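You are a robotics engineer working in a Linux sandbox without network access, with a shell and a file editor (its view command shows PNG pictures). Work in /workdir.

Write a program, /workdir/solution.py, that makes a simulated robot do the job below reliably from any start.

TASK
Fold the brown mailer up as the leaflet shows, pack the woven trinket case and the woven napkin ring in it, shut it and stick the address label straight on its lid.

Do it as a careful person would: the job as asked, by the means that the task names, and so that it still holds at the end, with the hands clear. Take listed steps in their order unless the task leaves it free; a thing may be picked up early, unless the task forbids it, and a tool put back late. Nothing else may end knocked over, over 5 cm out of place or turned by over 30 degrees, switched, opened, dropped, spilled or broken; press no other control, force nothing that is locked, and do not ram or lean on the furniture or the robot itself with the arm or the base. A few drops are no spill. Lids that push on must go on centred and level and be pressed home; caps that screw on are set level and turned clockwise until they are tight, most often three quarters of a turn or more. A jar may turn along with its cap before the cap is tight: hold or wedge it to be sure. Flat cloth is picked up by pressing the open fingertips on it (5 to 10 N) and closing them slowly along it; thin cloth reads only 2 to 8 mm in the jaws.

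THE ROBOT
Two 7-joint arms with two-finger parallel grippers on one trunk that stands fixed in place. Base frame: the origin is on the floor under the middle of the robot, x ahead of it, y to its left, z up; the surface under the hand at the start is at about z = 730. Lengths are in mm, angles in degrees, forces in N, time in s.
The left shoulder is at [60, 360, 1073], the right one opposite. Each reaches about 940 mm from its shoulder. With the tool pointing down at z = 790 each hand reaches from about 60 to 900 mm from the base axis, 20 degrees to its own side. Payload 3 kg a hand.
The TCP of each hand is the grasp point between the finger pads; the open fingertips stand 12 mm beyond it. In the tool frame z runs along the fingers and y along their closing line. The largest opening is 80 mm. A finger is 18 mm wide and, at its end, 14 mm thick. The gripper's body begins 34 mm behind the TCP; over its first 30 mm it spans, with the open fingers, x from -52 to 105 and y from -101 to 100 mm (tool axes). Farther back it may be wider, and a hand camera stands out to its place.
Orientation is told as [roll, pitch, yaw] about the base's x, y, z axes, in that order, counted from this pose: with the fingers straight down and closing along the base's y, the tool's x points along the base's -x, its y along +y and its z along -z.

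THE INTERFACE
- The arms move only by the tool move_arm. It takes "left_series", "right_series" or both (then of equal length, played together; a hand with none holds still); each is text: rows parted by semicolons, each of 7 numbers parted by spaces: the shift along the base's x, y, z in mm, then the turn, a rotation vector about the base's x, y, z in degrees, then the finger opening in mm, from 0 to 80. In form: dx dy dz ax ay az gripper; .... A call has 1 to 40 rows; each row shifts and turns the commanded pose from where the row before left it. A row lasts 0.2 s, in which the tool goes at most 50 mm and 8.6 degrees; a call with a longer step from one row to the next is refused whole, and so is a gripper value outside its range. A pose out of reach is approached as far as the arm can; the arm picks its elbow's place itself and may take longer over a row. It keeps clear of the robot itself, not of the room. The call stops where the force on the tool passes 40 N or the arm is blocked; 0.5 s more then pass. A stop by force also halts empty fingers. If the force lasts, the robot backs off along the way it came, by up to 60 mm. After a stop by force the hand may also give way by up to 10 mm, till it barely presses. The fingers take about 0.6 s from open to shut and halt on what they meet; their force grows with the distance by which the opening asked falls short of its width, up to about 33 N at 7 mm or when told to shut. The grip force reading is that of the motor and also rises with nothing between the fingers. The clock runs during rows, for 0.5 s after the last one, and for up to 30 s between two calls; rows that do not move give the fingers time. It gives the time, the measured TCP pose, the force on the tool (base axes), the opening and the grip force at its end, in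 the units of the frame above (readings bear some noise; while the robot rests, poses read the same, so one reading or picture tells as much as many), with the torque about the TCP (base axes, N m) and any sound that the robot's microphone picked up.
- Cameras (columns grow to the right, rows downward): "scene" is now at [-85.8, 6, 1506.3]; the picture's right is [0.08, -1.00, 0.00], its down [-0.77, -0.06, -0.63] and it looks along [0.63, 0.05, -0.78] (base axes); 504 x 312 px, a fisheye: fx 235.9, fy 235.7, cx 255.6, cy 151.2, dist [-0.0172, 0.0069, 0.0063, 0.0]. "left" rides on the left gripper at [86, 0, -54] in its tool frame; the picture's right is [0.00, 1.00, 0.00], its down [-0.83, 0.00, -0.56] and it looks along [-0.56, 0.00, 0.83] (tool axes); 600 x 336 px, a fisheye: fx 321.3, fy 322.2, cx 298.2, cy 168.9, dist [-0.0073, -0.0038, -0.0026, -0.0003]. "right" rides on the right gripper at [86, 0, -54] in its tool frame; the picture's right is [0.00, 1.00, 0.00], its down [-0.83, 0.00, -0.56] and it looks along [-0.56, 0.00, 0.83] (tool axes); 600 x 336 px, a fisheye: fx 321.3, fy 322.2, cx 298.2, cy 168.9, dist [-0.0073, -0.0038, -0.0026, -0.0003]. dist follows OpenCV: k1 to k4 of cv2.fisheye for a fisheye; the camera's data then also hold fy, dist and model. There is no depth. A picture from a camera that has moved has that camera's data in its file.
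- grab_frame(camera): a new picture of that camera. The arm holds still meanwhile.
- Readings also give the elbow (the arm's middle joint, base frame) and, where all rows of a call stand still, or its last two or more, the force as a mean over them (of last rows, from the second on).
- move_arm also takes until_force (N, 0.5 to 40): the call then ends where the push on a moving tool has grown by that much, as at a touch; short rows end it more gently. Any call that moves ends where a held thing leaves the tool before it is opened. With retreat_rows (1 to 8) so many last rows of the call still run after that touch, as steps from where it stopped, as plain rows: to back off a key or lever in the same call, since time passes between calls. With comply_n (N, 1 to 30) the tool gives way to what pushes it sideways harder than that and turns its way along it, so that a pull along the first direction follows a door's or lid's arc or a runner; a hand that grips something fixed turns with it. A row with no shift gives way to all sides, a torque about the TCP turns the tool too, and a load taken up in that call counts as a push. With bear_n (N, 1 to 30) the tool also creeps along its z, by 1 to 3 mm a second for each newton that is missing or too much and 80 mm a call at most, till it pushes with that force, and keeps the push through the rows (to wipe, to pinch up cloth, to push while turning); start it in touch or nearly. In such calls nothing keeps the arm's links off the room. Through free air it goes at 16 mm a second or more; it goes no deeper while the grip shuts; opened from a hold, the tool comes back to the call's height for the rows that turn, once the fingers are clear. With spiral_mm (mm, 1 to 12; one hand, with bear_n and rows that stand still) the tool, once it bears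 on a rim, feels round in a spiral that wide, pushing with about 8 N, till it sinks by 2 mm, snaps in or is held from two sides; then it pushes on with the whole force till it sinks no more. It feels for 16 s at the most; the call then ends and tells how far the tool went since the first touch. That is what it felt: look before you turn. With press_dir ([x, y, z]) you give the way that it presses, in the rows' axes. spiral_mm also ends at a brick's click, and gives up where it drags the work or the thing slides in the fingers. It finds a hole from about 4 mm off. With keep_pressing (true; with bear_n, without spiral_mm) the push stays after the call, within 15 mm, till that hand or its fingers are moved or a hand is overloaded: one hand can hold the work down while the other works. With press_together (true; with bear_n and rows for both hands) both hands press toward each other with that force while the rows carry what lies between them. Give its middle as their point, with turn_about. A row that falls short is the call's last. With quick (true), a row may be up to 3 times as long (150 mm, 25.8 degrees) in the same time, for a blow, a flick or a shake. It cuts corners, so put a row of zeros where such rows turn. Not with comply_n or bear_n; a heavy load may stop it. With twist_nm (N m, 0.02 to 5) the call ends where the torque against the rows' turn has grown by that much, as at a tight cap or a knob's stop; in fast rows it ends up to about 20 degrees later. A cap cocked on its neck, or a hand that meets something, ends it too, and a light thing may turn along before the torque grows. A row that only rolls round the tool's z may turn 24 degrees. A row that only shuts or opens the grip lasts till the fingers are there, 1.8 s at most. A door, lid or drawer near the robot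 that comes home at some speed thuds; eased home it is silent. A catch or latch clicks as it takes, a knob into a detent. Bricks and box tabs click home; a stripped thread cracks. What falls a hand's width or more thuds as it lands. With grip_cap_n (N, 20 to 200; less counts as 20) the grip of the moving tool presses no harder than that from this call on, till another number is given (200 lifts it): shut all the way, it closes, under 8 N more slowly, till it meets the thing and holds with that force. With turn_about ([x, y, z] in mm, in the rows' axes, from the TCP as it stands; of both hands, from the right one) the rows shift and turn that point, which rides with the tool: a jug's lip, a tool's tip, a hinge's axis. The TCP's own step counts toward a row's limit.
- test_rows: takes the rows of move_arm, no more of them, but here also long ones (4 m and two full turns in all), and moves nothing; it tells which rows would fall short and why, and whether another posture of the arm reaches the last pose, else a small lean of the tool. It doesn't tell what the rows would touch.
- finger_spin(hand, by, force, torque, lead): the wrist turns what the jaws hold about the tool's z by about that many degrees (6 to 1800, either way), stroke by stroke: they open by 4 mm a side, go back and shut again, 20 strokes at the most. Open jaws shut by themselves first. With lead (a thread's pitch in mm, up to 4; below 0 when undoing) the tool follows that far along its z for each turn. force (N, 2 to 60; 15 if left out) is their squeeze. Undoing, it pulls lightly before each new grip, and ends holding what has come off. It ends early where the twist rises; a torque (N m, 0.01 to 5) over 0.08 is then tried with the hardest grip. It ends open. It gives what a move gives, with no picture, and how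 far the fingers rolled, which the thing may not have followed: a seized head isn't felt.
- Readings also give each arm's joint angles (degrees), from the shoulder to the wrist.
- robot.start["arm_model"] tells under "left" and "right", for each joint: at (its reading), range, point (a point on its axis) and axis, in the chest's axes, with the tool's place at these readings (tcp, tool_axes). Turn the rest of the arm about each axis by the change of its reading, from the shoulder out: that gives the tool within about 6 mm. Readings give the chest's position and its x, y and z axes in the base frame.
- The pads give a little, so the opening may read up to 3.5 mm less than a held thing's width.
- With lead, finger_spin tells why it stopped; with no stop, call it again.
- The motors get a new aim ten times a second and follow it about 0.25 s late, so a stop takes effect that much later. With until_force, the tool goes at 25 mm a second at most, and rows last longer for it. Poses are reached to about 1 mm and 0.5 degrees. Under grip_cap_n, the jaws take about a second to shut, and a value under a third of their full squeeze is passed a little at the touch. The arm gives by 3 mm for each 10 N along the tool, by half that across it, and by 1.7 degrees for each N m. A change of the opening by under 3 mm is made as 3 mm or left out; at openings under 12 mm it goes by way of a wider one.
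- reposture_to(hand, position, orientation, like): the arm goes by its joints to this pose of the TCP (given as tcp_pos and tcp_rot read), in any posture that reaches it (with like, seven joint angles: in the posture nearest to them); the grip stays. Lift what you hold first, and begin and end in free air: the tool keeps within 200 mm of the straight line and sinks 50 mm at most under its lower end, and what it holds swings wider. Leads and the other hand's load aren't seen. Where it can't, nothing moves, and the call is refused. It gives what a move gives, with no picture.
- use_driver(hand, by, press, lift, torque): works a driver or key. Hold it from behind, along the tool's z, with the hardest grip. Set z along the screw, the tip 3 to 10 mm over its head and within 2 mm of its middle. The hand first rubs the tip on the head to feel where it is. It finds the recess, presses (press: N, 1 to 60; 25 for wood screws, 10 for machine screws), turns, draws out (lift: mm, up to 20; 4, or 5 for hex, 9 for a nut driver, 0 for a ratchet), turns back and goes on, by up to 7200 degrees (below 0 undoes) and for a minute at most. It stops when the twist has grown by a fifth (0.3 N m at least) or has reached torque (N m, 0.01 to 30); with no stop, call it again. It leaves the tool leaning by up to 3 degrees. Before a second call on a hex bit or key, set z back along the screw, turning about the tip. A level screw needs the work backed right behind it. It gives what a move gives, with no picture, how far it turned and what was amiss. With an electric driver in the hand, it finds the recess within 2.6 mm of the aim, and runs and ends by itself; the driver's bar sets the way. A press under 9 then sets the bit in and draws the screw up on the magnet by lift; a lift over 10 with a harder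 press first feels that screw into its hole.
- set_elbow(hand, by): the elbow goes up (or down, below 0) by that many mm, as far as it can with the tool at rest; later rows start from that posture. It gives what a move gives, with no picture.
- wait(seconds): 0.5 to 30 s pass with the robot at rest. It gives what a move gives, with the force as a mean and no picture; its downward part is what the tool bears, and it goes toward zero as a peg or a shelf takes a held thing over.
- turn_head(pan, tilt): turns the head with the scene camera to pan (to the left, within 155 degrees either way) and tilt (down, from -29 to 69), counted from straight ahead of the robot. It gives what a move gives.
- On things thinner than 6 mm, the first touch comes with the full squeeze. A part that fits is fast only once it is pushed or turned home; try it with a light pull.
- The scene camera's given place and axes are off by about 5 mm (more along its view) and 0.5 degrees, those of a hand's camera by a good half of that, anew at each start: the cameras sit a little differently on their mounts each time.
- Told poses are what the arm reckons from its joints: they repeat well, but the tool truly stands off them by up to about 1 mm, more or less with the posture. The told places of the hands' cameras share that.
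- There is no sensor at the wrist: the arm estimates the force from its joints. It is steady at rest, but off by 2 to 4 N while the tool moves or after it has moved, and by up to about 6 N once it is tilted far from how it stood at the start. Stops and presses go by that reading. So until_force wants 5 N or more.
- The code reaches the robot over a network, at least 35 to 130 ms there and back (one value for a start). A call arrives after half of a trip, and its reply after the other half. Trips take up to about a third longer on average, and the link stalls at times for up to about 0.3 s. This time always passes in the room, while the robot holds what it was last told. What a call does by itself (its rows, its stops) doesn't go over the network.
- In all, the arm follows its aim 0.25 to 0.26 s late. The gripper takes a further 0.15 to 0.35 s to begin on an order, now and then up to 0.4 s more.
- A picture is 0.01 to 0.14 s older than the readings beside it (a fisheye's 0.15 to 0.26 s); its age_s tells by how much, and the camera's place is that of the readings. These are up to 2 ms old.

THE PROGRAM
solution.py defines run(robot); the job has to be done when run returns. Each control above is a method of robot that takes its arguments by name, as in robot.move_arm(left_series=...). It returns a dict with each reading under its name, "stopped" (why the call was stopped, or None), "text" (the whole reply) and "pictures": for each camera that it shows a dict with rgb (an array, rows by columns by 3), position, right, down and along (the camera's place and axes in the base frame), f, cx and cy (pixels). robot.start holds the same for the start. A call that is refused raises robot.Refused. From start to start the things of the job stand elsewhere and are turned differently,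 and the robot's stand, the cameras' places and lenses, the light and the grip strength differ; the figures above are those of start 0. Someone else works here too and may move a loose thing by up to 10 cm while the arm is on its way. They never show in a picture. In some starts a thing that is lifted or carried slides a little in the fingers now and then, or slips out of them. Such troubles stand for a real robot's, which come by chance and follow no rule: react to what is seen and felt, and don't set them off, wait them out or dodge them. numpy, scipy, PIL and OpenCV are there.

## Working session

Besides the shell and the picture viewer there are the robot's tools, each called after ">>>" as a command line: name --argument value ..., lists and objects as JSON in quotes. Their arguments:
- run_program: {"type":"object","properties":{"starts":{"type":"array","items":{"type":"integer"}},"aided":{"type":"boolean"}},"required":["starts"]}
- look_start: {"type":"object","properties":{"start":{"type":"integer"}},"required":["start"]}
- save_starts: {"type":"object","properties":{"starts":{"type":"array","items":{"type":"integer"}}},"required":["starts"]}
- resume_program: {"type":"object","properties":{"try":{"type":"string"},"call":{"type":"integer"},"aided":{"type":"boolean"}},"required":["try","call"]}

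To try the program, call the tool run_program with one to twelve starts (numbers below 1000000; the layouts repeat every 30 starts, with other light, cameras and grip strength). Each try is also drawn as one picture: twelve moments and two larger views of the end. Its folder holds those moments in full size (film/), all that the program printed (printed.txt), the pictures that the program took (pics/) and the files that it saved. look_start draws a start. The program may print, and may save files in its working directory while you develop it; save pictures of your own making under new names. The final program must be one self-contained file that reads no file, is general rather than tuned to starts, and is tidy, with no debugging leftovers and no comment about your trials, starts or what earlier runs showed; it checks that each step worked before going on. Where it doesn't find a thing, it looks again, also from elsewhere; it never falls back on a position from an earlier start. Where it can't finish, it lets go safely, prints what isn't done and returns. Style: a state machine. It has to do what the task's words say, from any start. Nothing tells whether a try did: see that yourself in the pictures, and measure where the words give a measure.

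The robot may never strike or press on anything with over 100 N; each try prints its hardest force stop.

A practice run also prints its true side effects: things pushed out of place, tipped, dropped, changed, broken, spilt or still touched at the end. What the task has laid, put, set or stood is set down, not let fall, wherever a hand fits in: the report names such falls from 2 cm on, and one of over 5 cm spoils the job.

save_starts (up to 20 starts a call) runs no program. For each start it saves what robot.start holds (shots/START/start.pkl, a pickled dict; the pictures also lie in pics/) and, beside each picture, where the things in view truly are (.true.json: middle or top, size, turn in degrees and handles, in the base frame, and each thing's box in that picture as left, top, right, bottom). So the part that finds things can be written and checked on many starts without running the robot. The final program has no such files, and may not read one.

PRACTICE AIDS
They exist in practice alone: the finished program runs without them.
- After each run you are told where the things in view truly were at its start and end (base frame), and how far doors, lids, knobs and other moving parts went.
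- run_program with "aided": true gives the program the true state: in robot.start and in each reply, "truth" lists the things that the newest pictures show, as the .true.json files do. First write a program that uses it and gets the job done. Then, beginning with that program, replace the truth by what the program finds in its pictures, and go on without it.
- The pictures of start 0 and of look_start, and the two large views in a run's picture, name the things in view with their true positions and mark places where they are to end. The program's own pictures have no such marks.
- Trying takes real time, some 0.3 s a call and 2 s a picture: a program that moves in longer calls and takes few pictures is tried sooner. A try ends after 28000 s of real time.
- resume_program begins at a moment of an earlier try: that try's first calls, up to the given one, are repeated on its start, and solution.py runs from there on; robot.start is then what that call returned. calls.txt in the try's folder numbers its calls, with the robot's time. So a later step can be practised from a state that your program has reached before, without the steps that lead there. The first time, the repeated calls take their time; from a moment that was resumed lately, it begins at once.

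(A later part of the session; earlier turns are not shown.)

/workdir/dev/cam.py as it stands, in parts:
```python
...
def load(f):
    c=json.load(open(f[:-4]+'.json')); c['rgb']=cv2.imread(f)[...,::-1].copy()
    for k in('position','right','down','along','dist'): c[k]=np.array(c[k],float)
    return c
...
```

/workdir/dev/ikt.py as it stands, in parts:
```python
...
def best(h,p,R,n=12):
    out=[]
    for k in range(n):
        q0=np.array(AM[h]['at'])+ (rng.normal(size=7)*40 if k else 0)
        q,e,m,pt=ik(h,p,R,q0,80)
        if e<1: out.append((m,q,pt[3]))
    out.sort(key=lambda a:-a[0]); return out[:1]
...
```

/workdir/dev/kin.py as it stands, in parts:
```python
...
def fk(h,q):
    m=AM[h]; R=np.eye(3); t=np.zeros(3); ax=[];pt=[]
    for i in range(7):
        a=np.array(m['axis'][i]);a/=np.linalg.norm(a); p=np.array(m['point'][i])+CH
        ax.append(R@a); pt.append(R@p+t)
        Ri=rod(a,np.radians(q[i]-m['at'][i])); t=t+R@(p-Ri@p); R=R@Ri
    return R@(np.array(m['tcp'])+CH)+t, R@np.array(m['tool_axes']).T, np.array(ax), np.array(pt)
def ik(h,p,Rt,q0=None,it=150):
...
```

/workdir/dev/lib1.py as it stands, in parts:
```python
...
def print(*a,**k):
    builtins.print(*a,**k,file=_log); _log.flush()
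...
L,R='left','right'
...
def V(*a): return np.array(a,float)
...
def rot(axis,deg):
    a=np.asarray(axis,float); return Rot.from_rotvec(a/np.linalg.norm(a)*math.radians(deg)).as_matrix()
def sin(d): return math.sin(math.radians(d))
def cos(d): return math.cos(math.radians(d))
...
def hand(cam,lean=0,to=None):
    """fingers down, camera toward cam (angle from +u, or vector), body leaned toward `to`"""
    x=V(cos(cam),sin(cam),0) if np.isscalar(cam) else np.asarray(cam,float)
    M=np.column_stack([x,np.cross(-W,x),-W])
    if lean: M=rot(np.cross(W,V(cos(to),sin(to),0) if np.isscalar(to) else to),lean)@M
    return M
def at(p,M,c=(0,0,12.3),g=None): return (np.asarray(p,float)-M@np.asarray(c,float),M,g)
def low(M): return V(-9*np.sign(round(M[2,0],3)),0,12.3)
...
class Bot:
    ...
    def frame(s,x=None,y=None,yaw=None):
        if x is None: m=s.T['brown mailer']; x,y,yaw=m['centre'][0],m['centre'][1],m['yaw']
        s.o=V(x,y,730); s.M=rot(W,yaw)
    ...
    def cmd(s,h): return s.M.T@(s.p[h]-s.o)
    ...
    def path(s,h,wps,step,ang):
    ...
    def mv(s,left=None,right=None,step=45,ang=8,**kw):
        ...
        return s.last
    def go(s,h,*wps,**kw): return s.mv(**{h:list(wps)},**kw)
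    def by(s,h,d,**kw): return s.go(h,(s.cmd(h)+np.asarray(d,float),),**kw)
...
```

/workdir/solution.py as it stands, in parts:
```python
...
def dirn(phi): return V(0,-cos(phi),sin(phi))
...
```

```bash
cd /workdir/dev; cat > e22.py <<'EOF'
def run(robot):
    b=Bot(robot); b.frame(480,0,-90)
    rng=np.random.default_rng(0); out=[]
    def rows(h,wps,step=400,ang=400):
        p,M=b.p[h],b.R[h]; r=[]
        for q,N,g in b.path(h,wps,step,ang):
            r.append(' '.join('%.3f'%x for x in [*(q-p),*Rot.from_matrix(N@M.T).as_rotvec(degrees=True),g])); p,M=q,N
        return '; '.join(r)
    for k,(MR,g) in enumerate([(hand(0),0),(hand(-90),80),(hand(80,26,65),0),(hand(0,25,0),80)]):
        b.mv([at((-330,0,330),hand(180))],[at((20,0,200),MR,g=g)])
        for i in range(40):
            cam=rng.choice([180,180,270,225]); lean=rng.choice([0,0,12,25]); ML=hand(cam,lean,rng.uniform(130,230))
            dv=rng.choice([0,0,-50,-100,50,-140]); dw=rng.choice([0,0,-60,60,120,-100])
            t=robot.test_rows(left_series=rows(L,[at((-300,dv,200+dw),ML,g=0),at((40,dv,200+dw),ML)]))
            out.append(dict(k=k,pR=b.cmd(R),MR=MR,gR=g,ML=ML,a=at((-300,dv,200+dw),ML)[0],b=at((40,dv,200+dw),ML)[0],t=t['text'],qR=b.last['right_joint angles']))
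            if i<4: print(k,cam,lean,dv,dw,{a:c for a,c in t.items()})
    pickle.dump(out,open('probe.pkl','wb'))
EOF
cat lib1.py e22.py > ../solution.py
```

```text
(no output)
```

>>> run_program --starts '[6]'

```text
start 6: the program ran to its end; ended at 35 s after 164 calls; force stops 0; side effects: none; picture: runs/025_start6/film.png
truly, at the start (base frame, mm): brown mailer middle [512.0, 32.0, 731.0], turned -102.0 degrees; woven trinket case middle [609.0, 308.0, 741.0], turned -114.0 degrees; brown mailer inside top [516.0, 31.0, 733.0], turned -102.0 degrees; woven napkin ring middle [449.0, 258.0, 740.0], turned 131.0 degrees; address label middle [588.0, -306.0, 805.0], turned -97.0 degrees; brown mailer right back ear middle [565.0, -95.0, 731.0], turned to 0.0 degrees (shut 90.0, open 0.0); brown mailer right wall top middle [480.0, -119.0, 731.0], turned to -0.0 degrees (shut 90.0, open 0.0); brown mailer right outer wall middle [486.0, -88.0, 731.0], turned to -0.0 degrees (shut 90.0, open 0.0); brown mailer right inner wall middle [473.0, -149.0, 731.0], turned to -0.0 degrees (shut 90.0, open 0.0); brown mailer right lid wing middle [646.0, -102.0, 731.0], turned to 0.0 degrees (shut 90.0, open 0.0); brown mailer right front ear middle [411.0, -62.0, 731.0], turned to -0.0 degrees (shut 90.0, open 0.0); brown mailer back wall middle [590.0, 15.0, 731.0], turned to -0.0 degrees (shut 90.0, open 0.0); label feeder middle [631.0, -312.0, 767.0], turned -97.0 degrees; brown mailer lid middle [667.0, -1.0, 731.0], turned to -0.0 degrees (shut 90.0, open 0.0); brown mailer left inner wall middle [550.0, 213.0, 731.0], turned to -0.0 degrees (shut 90.0, open 0.0); brown mailer front wall middle [434.0, 48.0, 731.0], turned to 0.0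 degrees (shut 90.0, open 0.0)
truly, at the end (base frame, mm): brown mailer middle [512.0, 32.0, 731.0], turned -102.0 degrees; woven trinket case middle [609.0, 308.0, 741.0], turned -114.0 degrees; brown mailer inside top [516.0, 31.0, 733.0], turned -102.0 degrees; woven napkin ring middle [449.0, 258.0, 740.0], turned 131.0 degrees; address label middle [588.0, -306.0, 805.0], turned -97.0 degrees; brown mailer right outer wall middle [486.0, -88.0, 731.0], turned to -0.0 degrees (shut 90.0, open 0.0); brown mailer right front ear middle [411.0, -62.0, 731.0], turned to -0.0 degrees (shut 90.0, open 0.0); brown mailer front wall middle [434.0, 48.0, 731.0], turned to 0.0 degrees (shut 90.0, open 0.0); brown mailer right wall top middle [480.0, -119.0, 731.0], turned to -0.0 degrees (shut 90.0, open 0.0); brown mailer right back ear middle [565.0, -95.0, 731.0], turned to 0.0 degrees (shut 90.0, open 0.0); brown mailer back wall middle [590.0, 15.0, 731.0], turned to -0.0 degrees (shut 90.0, open 0.0); brown mailer right inner wall middle [473.0, -149.0, 731.0], turned to -0.0 degrees (shut 90.0, open 0.0); brown mailer right lid wing middle [646.0, -102.0, 731.0], turned to 0.0 degrees (shut 90.0, open 0.0); brown mailer left front ear middle [458.0, 158.0, 731.0], turned to -0.0 degrees (shut 90.0, open 0.0); brown mailer left outer wall middle [537.0, 151.0, 731.0], turned to -0.0 degrees (shut 90.0, open 0.0); brown mailer lid middle [667.0, -1.0, 731.0], turned to -0.0 degrees (shut 90.0, open 0.0)
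truly, parts that move: brown mailer right back ear turns from 90 (shut) to 0 (open) degrees: 0 at the start, 0 to 0 on the way, 0 at the end; brown mailer right wall top turns from 90 (shut) to 0 (open) degrees: -0 at the start, -0 to -0 on the way, -0 at the end; brown mailer right outer wall turns from 90 (shut) to 0 (open) degrees: -0 at the start, -0 to -0 on the way, -0 at the end; brown mailer right inner wall turns from 90 (shut) to 0 (open) degrees: -0 at the start, -0 to -0 on the way, -0 at the end; brown mailer right lid wing turns from 90 (shut) to 0 (open) degrees: 0 at the start, 0 to 0 on the way, 0 at the end; brown mailer right front ear turns from 90 (shut) to 0 (open) degrees: -0 at the start, -0 to -0 on the way, -0 at the end; brown mailer back wall turns from 90 (shut) to 0 (open) degrees: -0 at the start, -0 to -0 on the way, -0 at the end; brown mailer lid turns from 90 (shut) to 0 (open) degrees: -0 at the start, -0 to -0 on the way, -0 at the end
```

```bash
cd /workdir/dev; ./L 500
```

```text
14:58:23
== 025_start6
0 225 12 0 0 {'stopped': None, 'text': 'left hand would fall short: row 2 (row 2: the arm would meet the other arm; short by 80.0 mm and 0.0 degrees; no clear posture reaches the last pose from here)', 'left hand would fall short': 'row 2 (row 2: the arm would meet the other arm; short by 80.0 mm and 0.0 degrees; no clear posture reaches the last pose from here)', 'pictures': {}}
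0 180 0 -100 -100 {'stopped': None, 'text': 'left hand would fall short: row 2 (row 2: the arm would meet the other arm; short by 103.0 mm and 0.0 degrees; no clear posture reaches the last pose from here; it does with the tool turned by [0.0, -30.0, 0.0] degrees about the base axes)', 'left hand would fall short': 'row 2 (row 2: the arm would meet the other arm; short by 103.0 mm and 0.0 degrees; no clear posture reaches the last pose from here; it does with the tool turned by [0.0, -30.0, 0.0]
0 270 12 -100 60 {'stopped': None, 'text': 'left hand would fall short: row 2 (row 2: the arm would meet the other arm; short by 155.0 mm and 0.0 degrees; no clear posture reaches the last pose from here)', 'left hand would fall short': 'row 2 (row 2: the arm would meet the other arm; short by 155.0 mm and 0.0 degrees; no clear posture reaches the last pose from here)', 'pictures': {}}
0 270 25 50 0 {'stopped': None, 'text': 'left hand would fall short: row 2 (row 2: the arm would meet the other arm; short by 49.0 mm and 0.0 degrees; no clear posture reaches the last pose from here; it does with the tool turned by [-29.0, -1.0, -7.0] degrees about the base axes)', 'left hand would fall short': 'row 2 (row 2: the arm would meet the other arm; short by 49.0 mm and 0.0 degrees; no clear posture reaches the last pose from here; it does with the tool turned by [-29.0, -1.0, -7.0] d
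1 270 0 -140 -100 {'stopped': None, 'text': 'left hand would fall short: row 2 (row 2: the arm would meet the other arm; short by 105.0 mm and 0.0 degrees; no clear posture reaches the last pose from here; it does with the tool turned by [15.0, 0.0, 0.0] degrees about the base axes)', 'left hand would fall short': 'row 2 (row 2: the arm would meet the other arm; short by 105.0 mm and 0.0 degrees; no clear posture reaches the last pose from here; it does with the tool turned by [15.0, 0.0, 0.0] d
1 180 12 0 0 {'stopped': None, 'text': 'left hand would fall short: row 2 (row 2: the arm would meet the other arm; short by 80.0 mm and 0.0 degrees; no clear posture reaches the last pose from here)', 'left hand would fall short': 'row 2 (row 2: the arm would meet the other arm; short by 80.0 mm and 0.0 degrees; no clear posture reaches the last pose from here)', 'pictures': {}}
1 180 25 0 0 {'stopped': None, 'text': 'left hand would fall short: row 2 (row 2: the arm would meet the other arm; short by 41.0 mm and 0.0 degrees; no clear posture reaches the last pose from here; it does with the tool turned by [-22.0, 20.0, -4.0] degrees about the base axes)', 'left hand would fall short': 'row 2 (row 2: the arm would meet the other arm; short by 41.0 mm and 0.0 degrees; no clear posture reaches the last pose from here; it does with the tool turned by [-22.0, 20.0, -4.0] de
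1 225 0 -140 60 {'stopped': None, 'text': 'left hand would fall short: row 2 (row 2: the arm would meet the other arm; short by 123.0 mm and 0.0 degrees; no clear posture reaches the last pose from here)', 'left hand would fall short': 'row 2 (row 2: the arm would meet the other arm; short by 123.0 mm and 0.0 degrees; no clear posture reaches the last pose from here)', 'pictures': {}}
2 270 0 0 120 {'stopped': None, 'text': 'left hand would fall short: row 2 (row 2: the arm would meet the other arm; short by 173.0 mm and 0.0 degrees; no clear posture reaches the last pose from here)', 'left hand would fall short': 'row 2 (row 2: the arm would meet the other arm; short by 173.0 mm and 0.0 degrees; no clear posture reaches the last pose from here)', 'pictures': {}}
2 270 0 -50 60 {'stopped': None, 'text': 'left hand would fall short: row 2 (row 2: the arm would meet the other arm; short by 108.0 mm and 0.0 degrees; no clear posture reaches the last pose from here; it does with the tool turned by [0.0, -30.0, 0.0] degrees about the base axes)', 'left hand would fall short': 'row 2 (row 2: the arm would meet the other arm; short by 108.0 mm and 0.0 degrees; no clear posture reaches the last pose from here; it does with the tool turned by [0.0, -30.0, 0.0] de
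2 225 12 -140 0 {'stopped': None, 'text': 'every row is in reach', 'every row is in reach': '', 'pictures': {}}
2 270 25 -100 0 {'stopped': None, 'text': 'every row is in reach', 'every row is in reach': '', 'pictures': {}}
3 225 25 -140 -60 {'stopped': None, 'text': 'every row is in reach', 'every row is in reach': '', 'pictures': {}}
3 225 0 -100 0 {'stopped': None, 'text': 'left hand would fall short: row 2 (row 2: the arm would meet the other arm; short by 97.0 mm and 0.0 degrees; no clear posture reaches the last pose from here; it does with the tool turned by [0.0, -30.0, 0.0] degrees about the base axes)', 'left hand would fall short': 'row 2 (row 2: the arm would meet the other arm; short by 97.0 mm and 0.0 degrees; no clear posture reaches the last pose from here; it does with the tool turned by [0.0, -30.0, 0.0] degr
3 180 12 -100 -100 {'stopped': None, 'text': 'left hand would fall short: row 2 (row 2: the arm would meet the other arm; short by 23.0 mm and 0.0 degrees; no clear posture reaches the last pose from here; it does with the tool turned by [-10.0, -10.0, 3.0] degrees about the base axes)', 'left hand would fall short': 'row 2 (row 2: the arm would meet the other arm; short by 23.0 mm and 0.0 degrees; no clear posture reaches the last pose from here; it does with the tool turned by [-10.0, -10.0, 3
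3 225 0 -50 -60 {'stopped': None, 'text': 'left hand would fall short: row 2 (row 2: the arm would meet the other arm; short by 82.0 mm and 0.0 degrees; no clear posture reaches the last pose from here; it does with the tool turned by [-21.0, -21.0, 0.0] degrees about the base axes)', 'left hand would fall short': 'row 2 (row 2: the arm would meet the other arm; short by 82.0 mm and 0.0 degrees; no clear posture reaches the last pose from here; it does with the tool turned by [-21.0, -21.0, 0.0]
```

```bash
cd /workdir/dev; cat > fitarm.py <<'EOF'
import pickle,re,numpy as np
from scipy.optimize import least_squares
np.set_printoptions(precision=1,suppress=True)
D=pickle.load(open('/workdir/runs/025_start6/probe.pkl','rb'))
X=[]
for d in D:
    m=re.search(r'row 2: the arm would meet the other arm; short by ([\d.]+) mm',d['t'])
    if m: s=float(m.group(1)); X.append((d['pR'],d['MR'],d['b']-np.array([s,0,0]),d['ML'],1,d['k']))
    elif 'every' in d['t']: X.append((d['pR'],d['MR'],d['b'],d['ML'],0,d['k']))
    else: print(d['t'][:150])
print(len(X),sum(x[4] for x in X))
def seg(a,b,c,d):
    t=np.linspace(0,1,41)[:,None]; P=a+(b-a)*t; e=d-c; s=np.clip((P-c)@e/(e@e+1e-9),0,1)[:,None]; return np.linalg.norm(P-c-s*e,axis=1).min()
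def dist(p,x):
    def caps(P,M): return [(P+M@[0,0,p[0]],P+M@[0,0,p[1]],p[2]),(P+M@[0,-p[3],p[4]],P+M@[0,p[3],p[4]],p[5]),(P+M@[0,0,p[6]],P+M@[0,0,p[0]],p[7])]
    return min(seg(a,b,c,d)-r-s for a,b,r in caps(x[0],x[1]) for c,d,s in caps(x[2],x[3]))
def res(p): return np.array([dist(p,x) if x[4] else min(0,dist(p,x)) for x in X])
for p0 in([-120,-300,65,70,-60,40,-10,20],[-80,-250,70,40,-70,50,-30,30]):
    r=least_squares(res,p0,loss='soft_l1',f_scale=4,diff_step=0.02); e=res(r.x); print(r.x,np.percentile(abs(e),[50,80,95]))
for x,ee in zip(X,e):
    if abs(ee)>12: print(x[5],x[4],x[2]-x[0],x[3][:,0],x[3][:,2],round(ee))
EOF
python3 fitarm.py
```

```text
left hand would fall short: row 1, 2 (row 1: joint 4 at its end (1 is at the shoulder); short by 31.0 mm and 8.0 degrees; no clear posture reaches the
left hand would fall short: row 1, 2 (row 1: joint 4 at its end (1 is at the shoulder); short by 28.0 mm and 8.0 degrees; no clear posture reaches the
left hand would fall short: row 1 (row 1: joint 4 at its end (1 is at the shoulder); short by 6.0 mm and 0.0 degrees; another posture of the arm reach
157 138
[-181.  -270.8   53.1  224.2   78.4    5.9  301.     4.5] [ 7.2 25.1 58.2]
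[-177.3 -270.2   52.6  223.7   77.8    5.6  508.8    4.3] [ 6.3 24.3 52.1]
0 1 [ -83. -100. -100.] [-1.  0.  0.] [-0. -0. -1.] 25
0 1 [-137.4 -101.    59.7] [ 0.  -1.  -0.1] [ 0.2  0.1 -1. ] 63
0 1 [-77. -50.   0.] [-1.  0.  0.] [-0. -0. -1.] -13
0 1 [-101. -100.   60.] [-1.  0.  0.] [-0. -0. -1.] 37
0 1 [ -65.5  -49.5 -100.3] [-1.  -0.  -0.2] [ 0.2 -0.  -1. ] 22
0 1 [-92.   0.   0.] [-0. -1.  0.] [-0. -0. -1.] -13
0 1 [-53.5  50.7 -60.3] [-0.  -1.   0.1] [ 0.2 -0.1 -1. ] 13
0 1 [-92.   0.   0.] [-1.  0.  0.] [-0. -0. -1.] -13
0 1 [ -95. -140.  -60.] [-0. -1.  0.] [-0. -0. -1.] 49
0 1 [-146.4 -139.1  119.7] [-0.  -1.   0.1] [ 0.2 -0.1 -1. ] 95
0 1 [-131.2 -139.6  118.8] [-0. -1.  0.] [ 0.4 -0.  -0.9] 26
0 1 [ -56.5   46.1 -101.2] [-1.   0.  -0.3] [ 0.3  0.3 -0.9] 21
0 1 [-92.   0.   0.] [-0. -1.  0.] [-0. -0. -1.] -13
0 1 [-101. -100.    0.] [-1.  0.  0.] [-0. -0. -1.] 37
1 1 [ -85. -140. -100.] [-0. -1.  0.] [-0. -0. -1.] 59
1 1 [-103. -140.   60.] [-0.7 -0.7  0. ] [-0. -0. -1.] 50
1 1 [-77.  50.  60.] [-1.  0.  0.] [-0. -0. -1.] -13
1 1 [-134.1 -139.2  118.8] [-0.  -1.   0.1] [ 0.4 -0.1 -0.9] 102
1 1 [-100.4 -139.   119.7] [-1.  -0.  -0.2] [ 0.2 -0.1 -1. ] 75
1 1 [-126.  -50.  -60.] [-1.  0.  0.] [-0. -0. -1.] 30
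1 1 [ -86. -100. -100.] [-1.  0.  0.] [-0. -0. -1.] 27
1 1 [-80.4  -2.7 118.8] [-0.9  0.  -0.4] [ 0.4  0.2 -0.9] 31
1 1 [-151. -100.   60.] [-0. -1.  0.] [-0. -0. -1.] 76
1 1 [-101.7  -98.1  119.7] [-1.  -0.  -0.1] [ 0.1 -0.2 -1. ] 41
1 1 [ -24.1 -140.8   -1.2] [ 0.  -1.  -0.1] [ 0.4  0.1 -0.9] 77
1 1 [ -20.5 -140.5 -100.3] [ 0. -1. -0.] [ 0.2  0.  -1. ] 64
1 1 [-113. -100.  120.] [-1.  0.  0.] [-0. -0. -1.] 48
1 1 [   9.8  -99.7 -101.2] [-0.6 -0.7 -0.3] [ 0.4 -0.  -0.9] 27
1 1 [   9.8  -99.9 -101.2] [-0. -1.  0.] [ 0.4 -0.  -0.9] 41
2 1 [-90.3 -54.9  61.2] [-0. -1.  0.] [-0. -0. -1.] 29
2 1 [-90.3 -54.9  61.2] [-1.  0.  0.] [-0. -0. -1.] 29
2 1 [  -7.5 -104.9  120.1] [ 0. -1. -0.] [ 0.4  0.  -0.9] 42
2 1 [-80.8  -5.2 121. ] [-1.   0.  -0.2] [ 0.2  0.  -1. ] 15
2 1 [ -14.8 -104.3    1. ] [-0.7 -0.7 -0.1] [ 0.2 -0.  -1. ] 22
2 1 [-57.8  44.5  61. ] [-1.   0.  -0.2] [ 0.2  0.1 -1. ] 27
2 1 [-137.3   45.1  -98.8] [-0. -1.  0.] [-0. -0. -1.] 40
2 1 [-75.3  45.1 121.2] [-1.  0.  0.] [-0. -0. -1.] 45
3 1 [-67.2 -50.  -58.8] [-0.7 -0.7  0. ] [-0. -0. -1.] 25
3 1 [-91.2 -50.   61.2] [-0.7 -0.7  0. ] [-0. -0. -1.] 41
3 1 [-13.6  47.2 -60. ] [-0.9  0.  -0.4] [ 0.4  0.2 -0.9] 12
3 1 [ -86.9 -142.3  120. ] [ 0.  -1.  -0.2] [ 0.4  0.2 -0.9] 15
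3 1 [-107.9 -101.9   60.9] [ 0.  -1.  -0.2] [ 0.1  0.2 -1. ] 46
3 1 [ -84.2 -100.    61.2] [-1.  0.  0.] [-0. -0. -1.] 41
3 1 [-40.7  49.6 120.9] [ 0. -1. -0.] [ 0.2  0.  -1. ] 22
3 1 [ -84.2 -100.    61.2] [-1.  0.  0.] [-0. -0. -1.] 41
3 1 [-22.4 -48.7   0.9] [-1.  -0.  -0.2] [ 0.2 -0.1 -1. ] 13
```

```bash
cd /workdir/dev; cat > fitarm.py <<'EOF'
import pickle,re,numpy as np
from scipy.optimize import least_squares, differential_evolution
import kin
from lib1 import rot,W,V
np.set_printoptions(precision=1,suppress=True)
D=pickle.load(open('/workdir/runs/025_start6/probe.pkl','rb'))
B=rot(W,-90); O=V(480,0,730)
X=[]
for d in D:
    m=re.search(r'row 2: the arm would meet the other arm; short by ([\d.]+) mm',d['t'])
    if not m and 'every' not in d['t']: continue
    s=float(m.group(1)) if m else 0
    pL=O+B@(d['b']-V(s,0,0)); ML=B@d['ML']
    q=kin.ik('left',O+B@d['a'],ML,None,40)[0]; q,e,_,pt=kin.ik('left',pL,ML,q,30)
    pR,MR,_,ptR=kin.fk('right',d['qR'])
    X.append(dict(hit=bool(m),k=d['k'],L=(pL,ML,pt),R=(pR,MR,ptR),rel=d['b']-V(s,0,0)-d['pR'],ML=d['ML'],e=e))
pickle.dump(X,open('X.pkl','wb'))
for x in X[:3]: print((x['L'][2]-x['L'][0])@x['L'][1])
def seg(a,b,c,d):
    t=np.linspace(0,1,41)[:,None]; P=a+(b-a)*t; e=d-c; s=np.clip((P-c)@e/(e@e+1e-9),0,1)[:,None]; return np.linalg.norm(P-c-s*e,axis=1).min()
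def caps(P,M,pt): return [(P,P-M[:,2]*100),(P-M[:,2]*100,pt[6]),(pt[6],pt[5]),(pt[5],pt[3])]
for x in X[:45]:
    if x['hit']: print(x['k'],x['rel'].round(),x['ML'][:,0],x['ML'][:,2],np.array([[seg(*a,*b) for b in caps(*x['R'])] for a in caps(*x['L'])]).round().astype(int).ravel())
EOF
python3 fitarm.py
```

```text
[[ 511.1 -100.9 -154.7]
 [ 511.1 -100.9 -154.7]
 [ 454.3 -147.7 -461.9]
 [ 374.3 -131.2 -449.7]
 [  81.2  -33.8 -207.1]
 [  81.2  -33.8 -207.1]
 [  -0.1   -0.  -100. ]]
[[ 297.  -320.  -230.7]
 [ 297.  -320.  -230.7]
 [ 274.3 -279.  -543.2]
 [ 219.5 -218.5 -531.2]
 [  63.8  -60.6 -207.1]
 [  63.8  -60.6 -207.1]
 [  -0.1   -0.  -100. ]]
[[ 310.3  222.1 -141.7]
 [ 310.3  222.1 -141.7]
 [ 416.8  209.7 -438.9]
 [ 356.1  157.4 -458.5]
 [  83.1   28.9 -207.1]
 [  83.1   28.9 -207.1]
 [  -0.1   -0.  -100. ]]
0 [-62.   1.  -0.] [-0.7 -0.7 -0.1] [ 0.2 -0.1 -1. ] [ 62  80  80 192  81  81  81 192  81  81  81 179 180 180 172 192]
0 [ -83. -100. -100.] [-1.  0.  0.] [-0. -0. -1.] [129 163 163 252 129 163 163 252 129 163 163 239 217 217 216 246]
0 [-137. -101.   60.] [ 0.  -1.  -0.1] [ 0.2  0.1 -1. ] [170 174 174 223 198 198 196 223 198 198 196 223 322 322 297 297]
0 [-33.  47.  -1.] [ 0.  -1.  -0.2] [ 0.4  0.2 -0.9] [ 58  73  73 195  73  74  74 195  73  74  74 175 156 156 151 182]
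0 [-52.  54. 119.] [-1.  -0.  -0.3] [ 0.3 -0.3 -0.9] [ 76  76  76 184 160 160 159 204 160 160 159 204 268 268 250 254]
0 [-101.    0.   60.] [-0.7 -0.7  0. ] [-0. -0. -1.] [100 100 100 178 117 117 116 178 117 117 116 177 235 235 211 214]
0 [-77. -50.   0.] [-1.  0.  0.] [-0. -0. -1.] [ 91  91  91 172  91  91  91 172  91  91  91 168 206 206 189 196]
0 [-101. -100.   60.] [-1.  0.  0.] [-0. -0. -1.] [141 141 141 168 153 153 144 168 153 153 144 168 283 283 243 243]
0 [ -66.  -49. -100.] [-1.  -0.  -0.2] [ 0.2 -0.  -1. ] [ 96 140 141 254  96 140 140 254  96 139 139 224 181 181 181 225]
0 [ -40. -142.   59.] [-0.6 -0.7 -0.4] [ 0.4  0.1 -0.9] [147 152 150 172 180 180 162 173 180 180 162 173 315 315 272 271]
0 [ -62. -140.   -0.] [-0.7 -0.7 -0.1] [ 0.2 -0.  -1. ] [152 157 155 190 157 157 155 190 157 157 155 190 271 271 245 246]
0 [-45. -50.  -0.] [ 0. -1. -0.] [ 0.2  0.  -1. ] [ 67  81  81 165  82  82  82 165  82  82  82 162 203 203 186 195]
0 [-101.    0. -100.] [-1.  0.  0.] [-0. -0. -1.] [100 142 142 269 100 141 141 269 100 136 136 234 169 169 169 234]
0 [-92.   0.   0.] [-0. -1.  0.] [-0. -0. -1.] [ 91  91  91 195  91  91  91 195  91  91  91 185 192 192 183 200]
0 [-53.  51. -60.] [-0.  -1.   0.1] [ 0.2 -0.1 -1. ] [ 83 111 111 247  92 111 111 247  92  99  99 199 132 132 132 199]
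0 [-34.  52.  59.] [-0.9 -0.  -0.4] [ 0.4 -0.2 -0.9] [ 62  73  73 196 112 112 112 197 112 112 112 190 204 204 195 210]
0 [-85. -50. 120.] [-1.  0.  0.] [-0. -0. -1.] [100 100 100 143 155 155 131 143 155 155 131 143 291 291 234 234]
0 [-92.   0.   0.] [-1.  0.  0.] [-0. -0. -1.] [ 91  91  91 195  91  91  91 195  91  91  91 185 192 192 183 200]
0 [ -95. -140.  -60.] [-0. -1.  0.] [-0. -0. -1.] [169 179 179 237 168 179 179 237 168 179 179 236 260 260 250 260]
0 [-101. -140.    0.] [-0. -1.  0.] [-0. -0. -1.] [172 172 170 204 172 172 170 204 172 172 170 204 281 281 255 256]
0 [-146. -139.  120.] [-0.  -1.   0.1] [ 0.2 -0.1 -1. ] [202 202 201 227 241 241 226 232 241 241 226 232 372 372 328 328]
0 [-107.    0.  -60.] [-0.7 -0.7  0. ] [-0. -0. -1.] [106 122 122 243 106 122 122 243 106 122 122 221 179 179 179 223]
0 [ -94.   50. -100.] [-0. -1.  0.] [-0. -0. -1.] [106 146 146 282 106 146 146 282 106 127 127 228 144 144 144 227]
0 [-111.    0.  -60.] [-1.  0.  0.] [-0. -0. -1.] [110 125 125 246 110 125 125 246 110 125 125 224 182 182 182 227]
0 [ -86.  -50. -100.] [-1.  0.  0.] [-0. -0. -1.] [ 99 140 140 252  99 140 140 252  99 139 139 229 184 184 184 231]
0 [-131. -140.  119.] [-0. -1.  0.] [ 0.4 -0.  -0.9] [192 192 190 220 245 245 233 241 245 245 233 241 377 377 339 339]
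0 [-101.    0.  120.] [-1.  0.  0.] [-0. -0. -1.] [102 102 102 171 156 156 148 172 156 156 148 172 280 280 238 238]
0 [-88.  50. 120.] [-1.  0.  0.] [-0. -0. -1.] [103 103 103 186 156 156 153 186 156 156 153 186 265 265 230 230]
0 [-92.   3. 119.] [-0.7 -0.7 -0. ] [ 0.3 -0.3 -0.9] [ 93  93  93 186 168 168 167 206 168 168 167 206 289 289 268 270]
0 [ -56.   46. -101.] [-1.   0.  -0.3] [ 0.3  0.3 -0.9] [ 86 140 140 272  86 140 140 272  84 119 119 203 132 136 136 199]
0 [ -86.  -50. -100.] [-1.  0.  0.] [-0. -0. -1.] [ 99 140 140 252  99 140 140 252  99 139 139 229 184 184 184 231]
0 [-24.   0.  -1.] [-0.9 -0.  -0.4] [ 0.4 -0.  -0.9] [ 24  64  64 184  65  66  66 183  65  66  66 166 167 167 157 177]
0 [ -68.    0. -100.] [-1.  -0.  -0.2] [ 0.2 -0.  -1. ] [ 86 135 135 264  88 135 135 264  88 126 126 222 156 156 156 222]
0 [-153.    0.   60.] [-0. -1.  0.] [-0. -0. -1.] [152 152 152 225 163 163 163 225 163 163 163 225 266 266 252 257]
0 [-92.   0.   0.] [-0. -1.  0.] [-0. -0. -1.] [ 91  91  91 195  91  91  91 195  91  91  91 185 192 192 183 200]
0 [-101. -100.    0.] [-1.  0.  0.] [-0. -0. -1.] [141 141 141 194 141 141 141 194 141 141 141 194 253 253 233 236]
1 [ -85. -140. -100.] [-0. -1.  0.] [-0. -0. -1.] [164 192 192 261 164 192 192 261 164 192 192 254 248 248 245 265]
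1 [-62.   1.  -0.] [-1.  -0.  -0.2] [ 0.2 -0.1 -1. ] [ 62  80  80 192  81  81  81 192  81  81  81 179 180 180 172 191]
1 [-26.   2.  -1.] [-0.9 -0.  -0.4] [ 0.4 -0.2 -0.9] [ 25  65  65 190  66  67  67 190  66  67  67 170 160 160 153 179]
1 [-103. -140.   60.] [-0.7 -0.7  0. ] [-0. -0. -1.] [173 173 168 181 183 183 168 181 183 183 168 181 310 310 263 263]
1 [ -8. -51.  -1.] [-0.6 -0.7 -0.3] [ 0.4  0.  -0.9] [ 51  74  74 159  74  75  75 159  74  75  75 153 195 195 173 180]
1 [-77.  50.  60.] [-1.  0.  0.] [-0. -0. -1.] [ 91  91  91 184 109 109 109 183 109 109 109 176 210 210 190 197]
1 [-117.    1.   59.] [-0.  -1.   0.1] [ 0.4 -0.1 -0.9] [116 124 124 231 165 165 165 235 165 165 165 235 265 265 257 267]
```

```bash
cd /workdir/dev; cat > fit2.py <<'EOF'
import pickle,numpy as np
from scipy.optimize import least_squares
np.set_printoptions(precision=1,suppress=True)
X=pickle.load(open('X.pkl','rb')); X=[x for x in X if x['e']<3]
hit=np.array([x['hit'] for x in X])
def pack(h): return [np.array([x[h][i] for x in X]) for i in range(3)]
A,B=pack('L'),pack('R')
def sph(p,S):
    P,M,pt=S; out=[];r=[]
    for z in np.linspace(p[0],p[1],8): out.append(P+M[:,:,2]*z); r.append(p[2])
    for k in range(3,len(p)-3,4): out.append(P+M@p[k:k+3]); r.append(p[k+3])
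    j7=P-M[:,:,2]*207
    out.append(j7+(pt[:,5]-j7)*p[-3]/100+M[:,:,2]*p[-2]); r.append(p[-1])
    return np.stack(out,1),np.array(r)
def res(p):
    a,r=sph(p,A); b,_=sph(p,B)
    d=(np.linalg.norm(a[:,:,None]-b[:,None],axis=3)-r[:,None]-r[None]).min((1,2))
    return np.where(hit,d,np.minimum(d,0))
rng=np.random.default_rng(0); best=[]
for i in range(150):
    p0=[-110,-250,45]
    for k in range(2): p0+=[*rng.normal(0,50,2),rng.uniform(-200,-40),40]
    p0+=[100,0,55]
    r=least_squares(res,p0,loss='soft_l1',f_scale=4,max_nfev=60); best.append((r.cost,r.x))
best.sort(key=lambda x:x[0])
for c,p in best[:5]: print(round(c),p,np.percentile(abs(res(p)),[50,80,95]))
EOF
python3 fit2.py
```

```text
4383 [-226.6 -309.9   49.1  -69.9   36.4  -53.1   16.5  -15.9  -95.1  -88.8
   38.6  115.4  -47.5  109.8] [ 7.1 14.6 29.1]
4397 [-233.7 -302.7   51.8  -72.4   34.5  -55.5   16.6  -15.   -96.8  -93.3
   38.7  119.9  -52.5  111.9] [ 6.7 13.8 28.4]
4460 [-222.7 -308.1   51.   -74.3   11.8  -58.6   20.2  -10.9 -114.1  -94.8
   27.4  118.5  -49.5  110.1] [ 6.8 16.  27.9]
4460 [-223.1 -309.1   51.   -10.9 -114.   -95.2   27.6  -74.6   12.   -58.7
   20.2  118.7  -50.   110.2] [ 6.8 16.  28. ]
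4478 [-223.8 -296.8   52.4  -74.5    9.6  -59.5   20.5  -10.9 -114.4  -96.4
   26.9  119.7  -51.4  110.9] [ 7.3 16.1 27.3]
```

```bash
cd /workdir/dev; python3 - <<'EOF'
s=open('lib1.py').read()
s=s.replace("    def go(s,h,","""    def test(s,left=None,right=None):
        paths={h:s.path(h,w,3000,60) for h,w in((L,left),(R,right)) if w}; n=max(len(v) for v in paths.values()); args={}
        for h,v in paths.items():
            p,M=s.p[h],s.R[h]; r=[]
            for q,N,g in v+[v[-1]]*(n-len(v)):
                r.append(' '.join('%.3f'%x for x in [*(q-p),*Rot.from_matrix(N@M.T).as_rotvec(degrees=True),g])); p,M=q,N
            args[h+'_series']='; '.join(r)
        t=s.r.test_rows(**args)['text']
        return 'ok' if t.startswith('every') else t.replace(' hand would fall short','').replace('the arm would meet','meets').replace(' (1 is at the shoulder)','')[:110]
    def go(s,h,""")
open('lib1.py','w').write(s)
EOF
cat > e23.py <<'EOF'
def run(robot):
    b=Bot(robot)
    HB=V(0,51.5,1.4); dirn=lambda phi:V(0,-cos(phi),sin(phi))
    b.frame(480,0,-90)
    b.mv([at((-200,-100,200),hand(180))],[at((200,100,200),hand(45))])
    for x,y,yaw in[(410,-30,-84),(320,0,-90),(500,0,-100)]:
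      b.frame(x,y,yaw); print('--',x,y,yaw)
      for u,lean in[(-30,10),(-45,10),(-60,10)]:
        G=hand(180,lean,180); Mr=lambda rho:rot(U,rho)@G; c=V(0,-40,12.3)+G.T@W*14
        P=lambda phi,r:HB+V(u,0,0)+dirn(phi)*r
        wl=[at(P(0,170),Mr(18),c)]*2+[at(P(p,159),Mr(18),c) for p in range(0,76,15)]+[at(HB+V(u,0,130),Mr(0))]
        for ph,MH in[((35,102),hand(90,25,90)),((45,102),hand(70,28,45)),((65,100),hand(70,28,45)),((45,102),hand(90,30,45)),((65,100),hand(90,30,45)),((45,102),hand(110,30,45)),((45,102),hand(135,40,20)),((45,104),hand(-90,40,90)),((55,104),hand(-110,42,60))]:
            wr=[at(V(*ph,150)+V(80,0,0),hand(20) if MH[1,0]>0 else hand(-60)),at(V(*ph,3),MH,low(MH))]
            print(u,ph,MH[:,0],MH[:,2],b.test([wl[0]]*2+wl,wr))
EOF
cat lib1.py e23.py > ../solution.py
```

```text
(no output)
```

>>> run_program --starts '[6]' --aided true

```text
start 6: the program ran to its end; ended at 15 s after 82 calls; force stops 0; side effects: none; picture: runs/026_start6/film.png
truly, at the start (base frame, mm): brown mailer middle [512.0, 32.0, 731.0], turned -102.0 degrees; woven trinket case middle [609.0, 308.0, 741.0], turned -114.0 degrees; brown mailer inside top [516.0, 31.0, 733.0], turned -102.0 degrees; woven napkin ring middle [449.0, 258.0, 740.0], turned 131.0 degrees; address label middle [588.0, -306.0, 805.0], turned -97.0 degrees; brown mailer right back ear middle [565.0, -95.0, 731.0], turned to 0.0 degrees (shut 90.0, open 0.0); brown mailer right wall top middle [480.0, -119.0, 731.0], turned to -0.0 degrees (shut 90.0, open 0.0); brown mailer right outer wall middle [486.0, -88.0, 731.0], turned to -0.0 degrees (shut 90.0, open 0.0); brown mailer right inner wall middle [473.0, -149.0, 731.0], turned to -0.0 degrees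 (shut 90.0, open 0.0); brown mailer right lid wing middle [646.0, -102.0, 731.0], turned to 0.0 degrees (shut 90.0, open 0.0); brown mailer right front ear middle [411.0, -62.0, 731.0], turned to -0.0 degrees (shut 90.0, open 0.0); brown mailer back wall middle [590.0, 15.0, 731.0], turned to -0.0 degrees (shut 90.0, open 0.0); label feeder middle [631.0, -312.0, 767.0], turned -97.0 degrees; brown mailer lid middle [667.0, -1.0, 731.0], turned to -0.0 degrees (shut 90.0, open 0.0); brown mailer left inner wall middle [550.0, 213.0, 731.0], turned to -0.0 degrees (shut 90.0, open 0.0); brown mailer front wall middle [434.0, 48.0, 731.0], turned to 0.0 degrees (shut 90.0, open 0.0)
truly, at the end (base frame, mm): brown mailer middle [512.0, 32.0, 731.0], turned -102.0 degrees; woven trinket case middle [609.0, 308.0, 741.0], turned -114.0 degrees; brown mailer inside top [516.0, 31.0, 733.0], turned -102.0 degrees; woven napkin ring middle [449.0, 258.0, 740.0], turned 131.0 degrees; address label middle [588.0, -306.0, 805.0], turned -97.0 degrees; label feeder middle [631.0, -312.0, 767.0], turned -97.0 degrees; brown mailer left front ear middle [458.0, 158.0, 731.0], turned to -0.0 degrees (shut 90.0, open 0.0); brown mailer right back ear middle [565.0, -95.0, 731.0], turned to 0.0 degrees (shut 90.0, open 0.0); brown mailer right inner wall middle [473.0, -149.0, 731.0], turned to -0.0 degrees (shut 90.0, open 0.0); brown mailer right lid wing middle [646.0, -102.0, 731.0], turned to 0.0 degrees (shut 90.0, open 0.0); brown mailer right wall top middle [480.0, -119.0, 731.0], turned to -0.0 degrees (shut 90.0, open 0.0); brown mailer right outer wall middle [486.0, -88.0, 731.0], turned to -0.0 degrees (shut 90.0, open 0.0); brown mailer front wall middle [434.0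, 48.0, 731.0], turned to 0.0 degrees (shut 90.0, open 0.0); brown mailer left outer wall middle [537.0, 151.0, 731.0], turned to -0.0 degrees (shut 90.0, open 0.0); brown mailer left wall top middle [544.0, 182.0, 731.0], turned to -0.0 degrees (shut 90.0, open 0.0); brown mailer left inner wall middle [550.0, 213.0, 731.0], turned to -0.0 degrees (shut 90.0, open 0.0)
truly, parts that move: brown mailer right back ear turns from 90 (shut) to 0 (open) degrees: 0 at the start, 0 to 0 on the way, 0 at the end; brown mailer right wall top turns from 90 (shut) to 0 (open) degrees: -0 at the start, -0 to -0 on the way, -0 at the end; brown mailer right outer wall turns from 90 (shut) to 0 (open) degrees: -0 at the start, -0 to -0 on the way, -0 at the end; brown mailer right inner wall turns from 90 (shut) to 0 (open) degrees: -0 at the start, -0 to -0 on the way, -0 at the end; brown mailer right lid wing turns from 90 (shut) to 0 (open) degrees: 0 at the start, 0 to 0 on the way, 0 at the end; brown mailer right front ear turns from 90 (shut) to 0 (open) degrees: -0 at the start, -0 to -0 on the way, -0 at the end; brown mailer back wall turns from 90 (shut) to 0 (open) degrees: -0 at the start, -0 to -0 on the way, -0 at the end; brown mailer lid turns from 90 (shut) to 0 (open) degrees: -0 at the start, -0 to -0 on the way, -0 at the end
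```

```bash
cd /workdir/dev; ./L 150 | sed 's/short by//; s/degrees.*//; s/the other arm/arm/'
```

```text
15:04:52
== 026_start6
-- 410 -30 -84
-30 (35, 102) [ 0.   0.9 -0.4] [-0.  -0.4 -0.9] left: row 8, 9, 10, 11 (row 8: meets arm;  5.0 mm and 0.0 
-30 (45, 102) [ 0.3  0.9 -0.4] [-0.3 -0.3 -0.9] ok
-30 (65, 100) [ 0.3  0.9 -0.4] [-0.3 -0.3 -0.9] ok
-30 (45, 102) [-0.1  0.9 -0.4] [-0.4 -0.4 -0.9] ok
-30 (65, 100) [-0.1  0.9 -0.4] [-0.4 -0.4 -0.9] ok
-30 (45, 102) [-0.4  0.9 -0.2] [-0.4 -0.4 -0.9] ok
-30 (45, 102) [-0.6  0.7  0.3] [-0.6 -0.2 -0.8] ok
-30 (45, 104) [ 0.  -0.8  0.6] [-0.  -0.6 -0.8] left: row 10, 11 (row 10: meets arm;  31.0 mm and 0.0 
-30 (55, 104) [-0.2 -0.7  0.7] [-0.3 -0.6 -0.7] ok
-45 (35, 102) [ 0.   0.9 -0.4] [-0.  -0.4 -0.9] left: row 9, 10, 11 (row 9: meets arm;  31.0 mm and 0.0 
-45 (45, 102) [ 0.3  0.9 -0.4] [-0.3 -0.3 -0.9] ok
-45 (65, 100) [ 0.3  0.9 -0.4] [-0.3 -0.3 -0.9] ok
-45 (45, 102) [-0.1  0.9 -0.4] [-0.4 -0.4 -0.9] ok
-45 (65, 100) [-0.1  0.9 -0.4] [-0.4 -0.4 -0.9] ok
-45 (45, 102) [-0.4  0.9 -0.2] [-0.4 -0.4 -0.9] ok
-45 (45, 102) [-0.6  0.7  0.3] [-0.6 -0.2 -0.8] ok
-45 (45, 104) [ 0.  -0.8  0.6] [-0.  -0.6 -0.8] left: row 10, 11 (row 10: meets arm;  22.0 mm and 0.0 
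-45 (55, 104) [-0.2 -0.7  0.7] [-0.3 -0.6 -0.7] ok
-60 (35, 102) [ 0.   0.9 -0.4] [-0.  -0.4 -0.9] left: row 10, 11 (row 10: meets arm;  9.0 mm and 0.0 
-60 (45, 102) [ 0.3  0.9 -0.4] [-0.3 -0.3 -0.9] ok
-60 (65, 100) [ 0.3  0.9 -0.4] [-0.3 -0.3 -0.9] ok
-60 (45, 102) [-0.1  0.9 -0.4] [-0.4 -0.4 -0.9] ok
-60 (65, 100) [-0.1  0.9 -0.4] [-0.4 -0.4 -0.9] ok
-60 (45, 102) [-0.4  0.9 -0.2] [-0.4 -0.4 -0.9] ok
-60 (45, 102) [-0.6  0.7  0.3] [-0.6 -0.2 -0.8] ok
-60 (45, 104) [ 0.  -0.8  0.6] [-0.  -0.6 -0.8] left: row 10, 11 (row 10: meets arm;  5.0 mm and 0.0 
-60 (55, 104) [-0.2 -0.7  0.7] [-0.3 -0.6 -0.7] ok
-- 320 0 -90
-30 (35, 102) [ 0.   0.9 -0.4] [-0.  -0.4 -0.9] left: row 9, 10, 11 (row 9: meets arm;  38.0 mm and 0.0 
-30 (45, 102) [ 0.3  0.9 -0.4] [-0.3 -0.3 -0.9] left: row 11 (row 11: meets arm;  6.0 mm and 5.0 
-30 (65, 100) [ 0.3  0.9 -0.4] [-0.3 -0.3 -0.9] ok
-30 (45, 102) [-0.1  0.9 -0.4] [-0.4 -0.4 -0.9] ok
-30 (65, 100) [-0.1  0.9 -0.4] [-0.4 -0.4 -0.9] ok
-30 (45, 102) [-0.4  0.9 -0.2] [-0.4 -0.4 -0.9] ok
-30 (45, 102) [-0.6  0.7  0.3] [-0.6 -0.2 -0.8] ok
-30 (45, 104) [ 0.  -0.8  0.6] [-0.  -0.6 -0.8] left: row 10, 11 (row 10: meets arm;  26.0 mm and 0.0 
-30 (55, 104) [-0.2 -0.7  0.7] [-0.3 -0.6 -0.7] ok
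-45 (35, 102) [ 0.   0.9 -0.4] [-0.  -0.4 -0.9] left: row 9, 10, 11 (row 9: meets arm;  8.0 mm and 0.0 
-45 (45, 102) [ 0.3  0.9 -0.4] [-0.3 -0.3 -0.9] ok
-45 (65, 100) [ 0.3  0.9 -0.4] [-0.3 -0.3 -0.9] ok
-45 (45, 102) [-0.1  0.9 -0.4] [-0.4 -0.4 -0.9] ok
-45 (65, 100) [-0.1  0.9 -0.4] [-0.4 -0.4 -0.9] ok
-45 (45, 102) [-0.4  0.9 -0.2] [-0.4 -0.4 -0.9] ok
-45 (45, 102) [-0.6  0.7  0.3] [-0.6 -0.2 -0.8] ok
-45 (45, 104) [ 0.  -0.8  0.6] [-0.  -0.6 -0.8] left: row 10, 11 (row 10: meets arm;  12.0 mm and 0.0 
-45 (55, 104) [-0.2 -0.7  0.7] [-0.3 -0.6 -0.7] ok
-60 (35, 102) [ 0.   0.9 -0.4] [-0.  -0.4 -0.9] left: row 11 (row 11: meets arm;  21.0 mm and 17.0 
-60 (45, 102) [ 0.3  0.9 -0.4] [-0.3 -0.3 -0.9] ok
-60 (65, 100) [ 0.3  0.9 -0.4] [-0.3 -0.3 -0.9] ok
-60 (45, 102) [-0.1  0.9 -0.4] [-0.4 -0.4 -0.9] ok
-60 (65, 100) [-0.1  0.9 -0.4] [-0.4 -0.4 -0.9] ok
-60 (45, 102) [-0.4  0.9 -0.2] [-0.4 -0.4 -0.9] ok
-60 (45, 102) [-0.6  0.7  0.3] [-0.6 -0.2 -0.8] ok
-60 (45, 104) [ 0.  -0.8  0.6] [-0.  -0.6 -0.8] ok
-60 (55, 104) [-0.2 -0.7  0.7] [-0.3 -0.6 -0.7] ok
-- 500 0 -100
-30 (35, 102) [ 0.   0.9 -0.4] [-0.  -0.4 -0.9] left: row 9, 10, 11 (row 9: meets arm;  31.0 mm and 0.0 
-30 (45, 102) [ 0.3  0.9 -0.4] [-0.3 -0.3 -0.9] ok
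-30 (65, 100) [ 0.3  0.9 -0.4] [-0.3 -0.3 -0.9] ok
-30 (45, 102) [-0.1  0.9 -0.4] [-0.4 -0.4 -0.9] ok
-30 (65, 100) [-0.1  0.9 -0.4] [-0.4 -0.4 -0.9] ok
-30 (45, 102) [-0.4  0.9 -0.2] [-0.4 -0.4 -0.9] ok
-30 (45, 102) [-0.6  0.7  0.3] [-0.6 -0.2 -0.8] ok
-30 (45, 104) [ 0.  -0.8  0.6] [-0.  -0.6 -0.8] left: row 10, 11 (row 10: meets arm;  25.0 mm and 0.0 
-30 (55, 104) [-0.2 -0.7  0.7] [-0.3 -0.6 -0.7] ok
-45 (35, 102) [ 0.   0.9 -0.4] [-0.  -0.4 -0.9] left: row 10, 11 (row 10: meets arm;  8.0 mm and 0.0 
-45 (45, 102) [ 0.3  0.9 -0.4] [-0.3 -0.3 -0.9] ok
-45 (65, 100) [ 0.3  0.9 -0.4] [-0.3 -0.3 -0.9] ok
-45 (45, 102) [-0.1  0.9 -0.4] [-0.4 -0.4 -0.9] ok
-45 (65, 100) [-0.1  0.9 -0.4] [-0.4 -0.4 -0.9] ok
-45 (45, 102) [-0.4  0.9 -0.2] [-0.4 -0.4 -0.9] ok
-45 (45, 102) [-0.6  0.7  0.3] [-0.6 -0.2 -0.8] ok
-45 (45, 104) [ 0.  -0.8  0.6] [-0.  -0.6 -0.8] left: row 10, 11 (row 10: meets arm;  6.0 mm and 0.0 
-45 (55, 104) [-0.2 -0.7  0.7] [-0.3 -0.6 -0.7] ok
-60 (35, 102) [ 0.   0.9 -0.4] [-0.  -0.4 -0.9] left: row 11 (row 11: meets arm;  13.0 mm and 10.0 
-60 (45, 102) [ 0.3  0.9 -0.4] [-0.3 -0.3 -0.9] ok
-60 (65, 100) [ 0.3  0.9 -0.4] [-0.3 -0.3 -0.9] ok
-60 (45, 102) [-0.1  0.9 -0.4] [-0.4 -0.4 -0.9] ok
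-60 (65, 100) [-0.1  0.9 -0.4] [-0.4 -0.4 -0.9] ok
-60 (45, 102) [-0.4  0.9 -0.2] [-0.4 -0.4 -0.9] ok
-60 (45, 102) [-0.6  0.7  0.3] [-0.6 -0.2 -0.8] ok
-60 (45, 104) [ 0.  -0.8  0.6] [-0.  -0.6 -0.8] ok
-60 (55, 104) [-0.2 -0.7  0.7] [-0.3 -0.6 -0.7] ok
```

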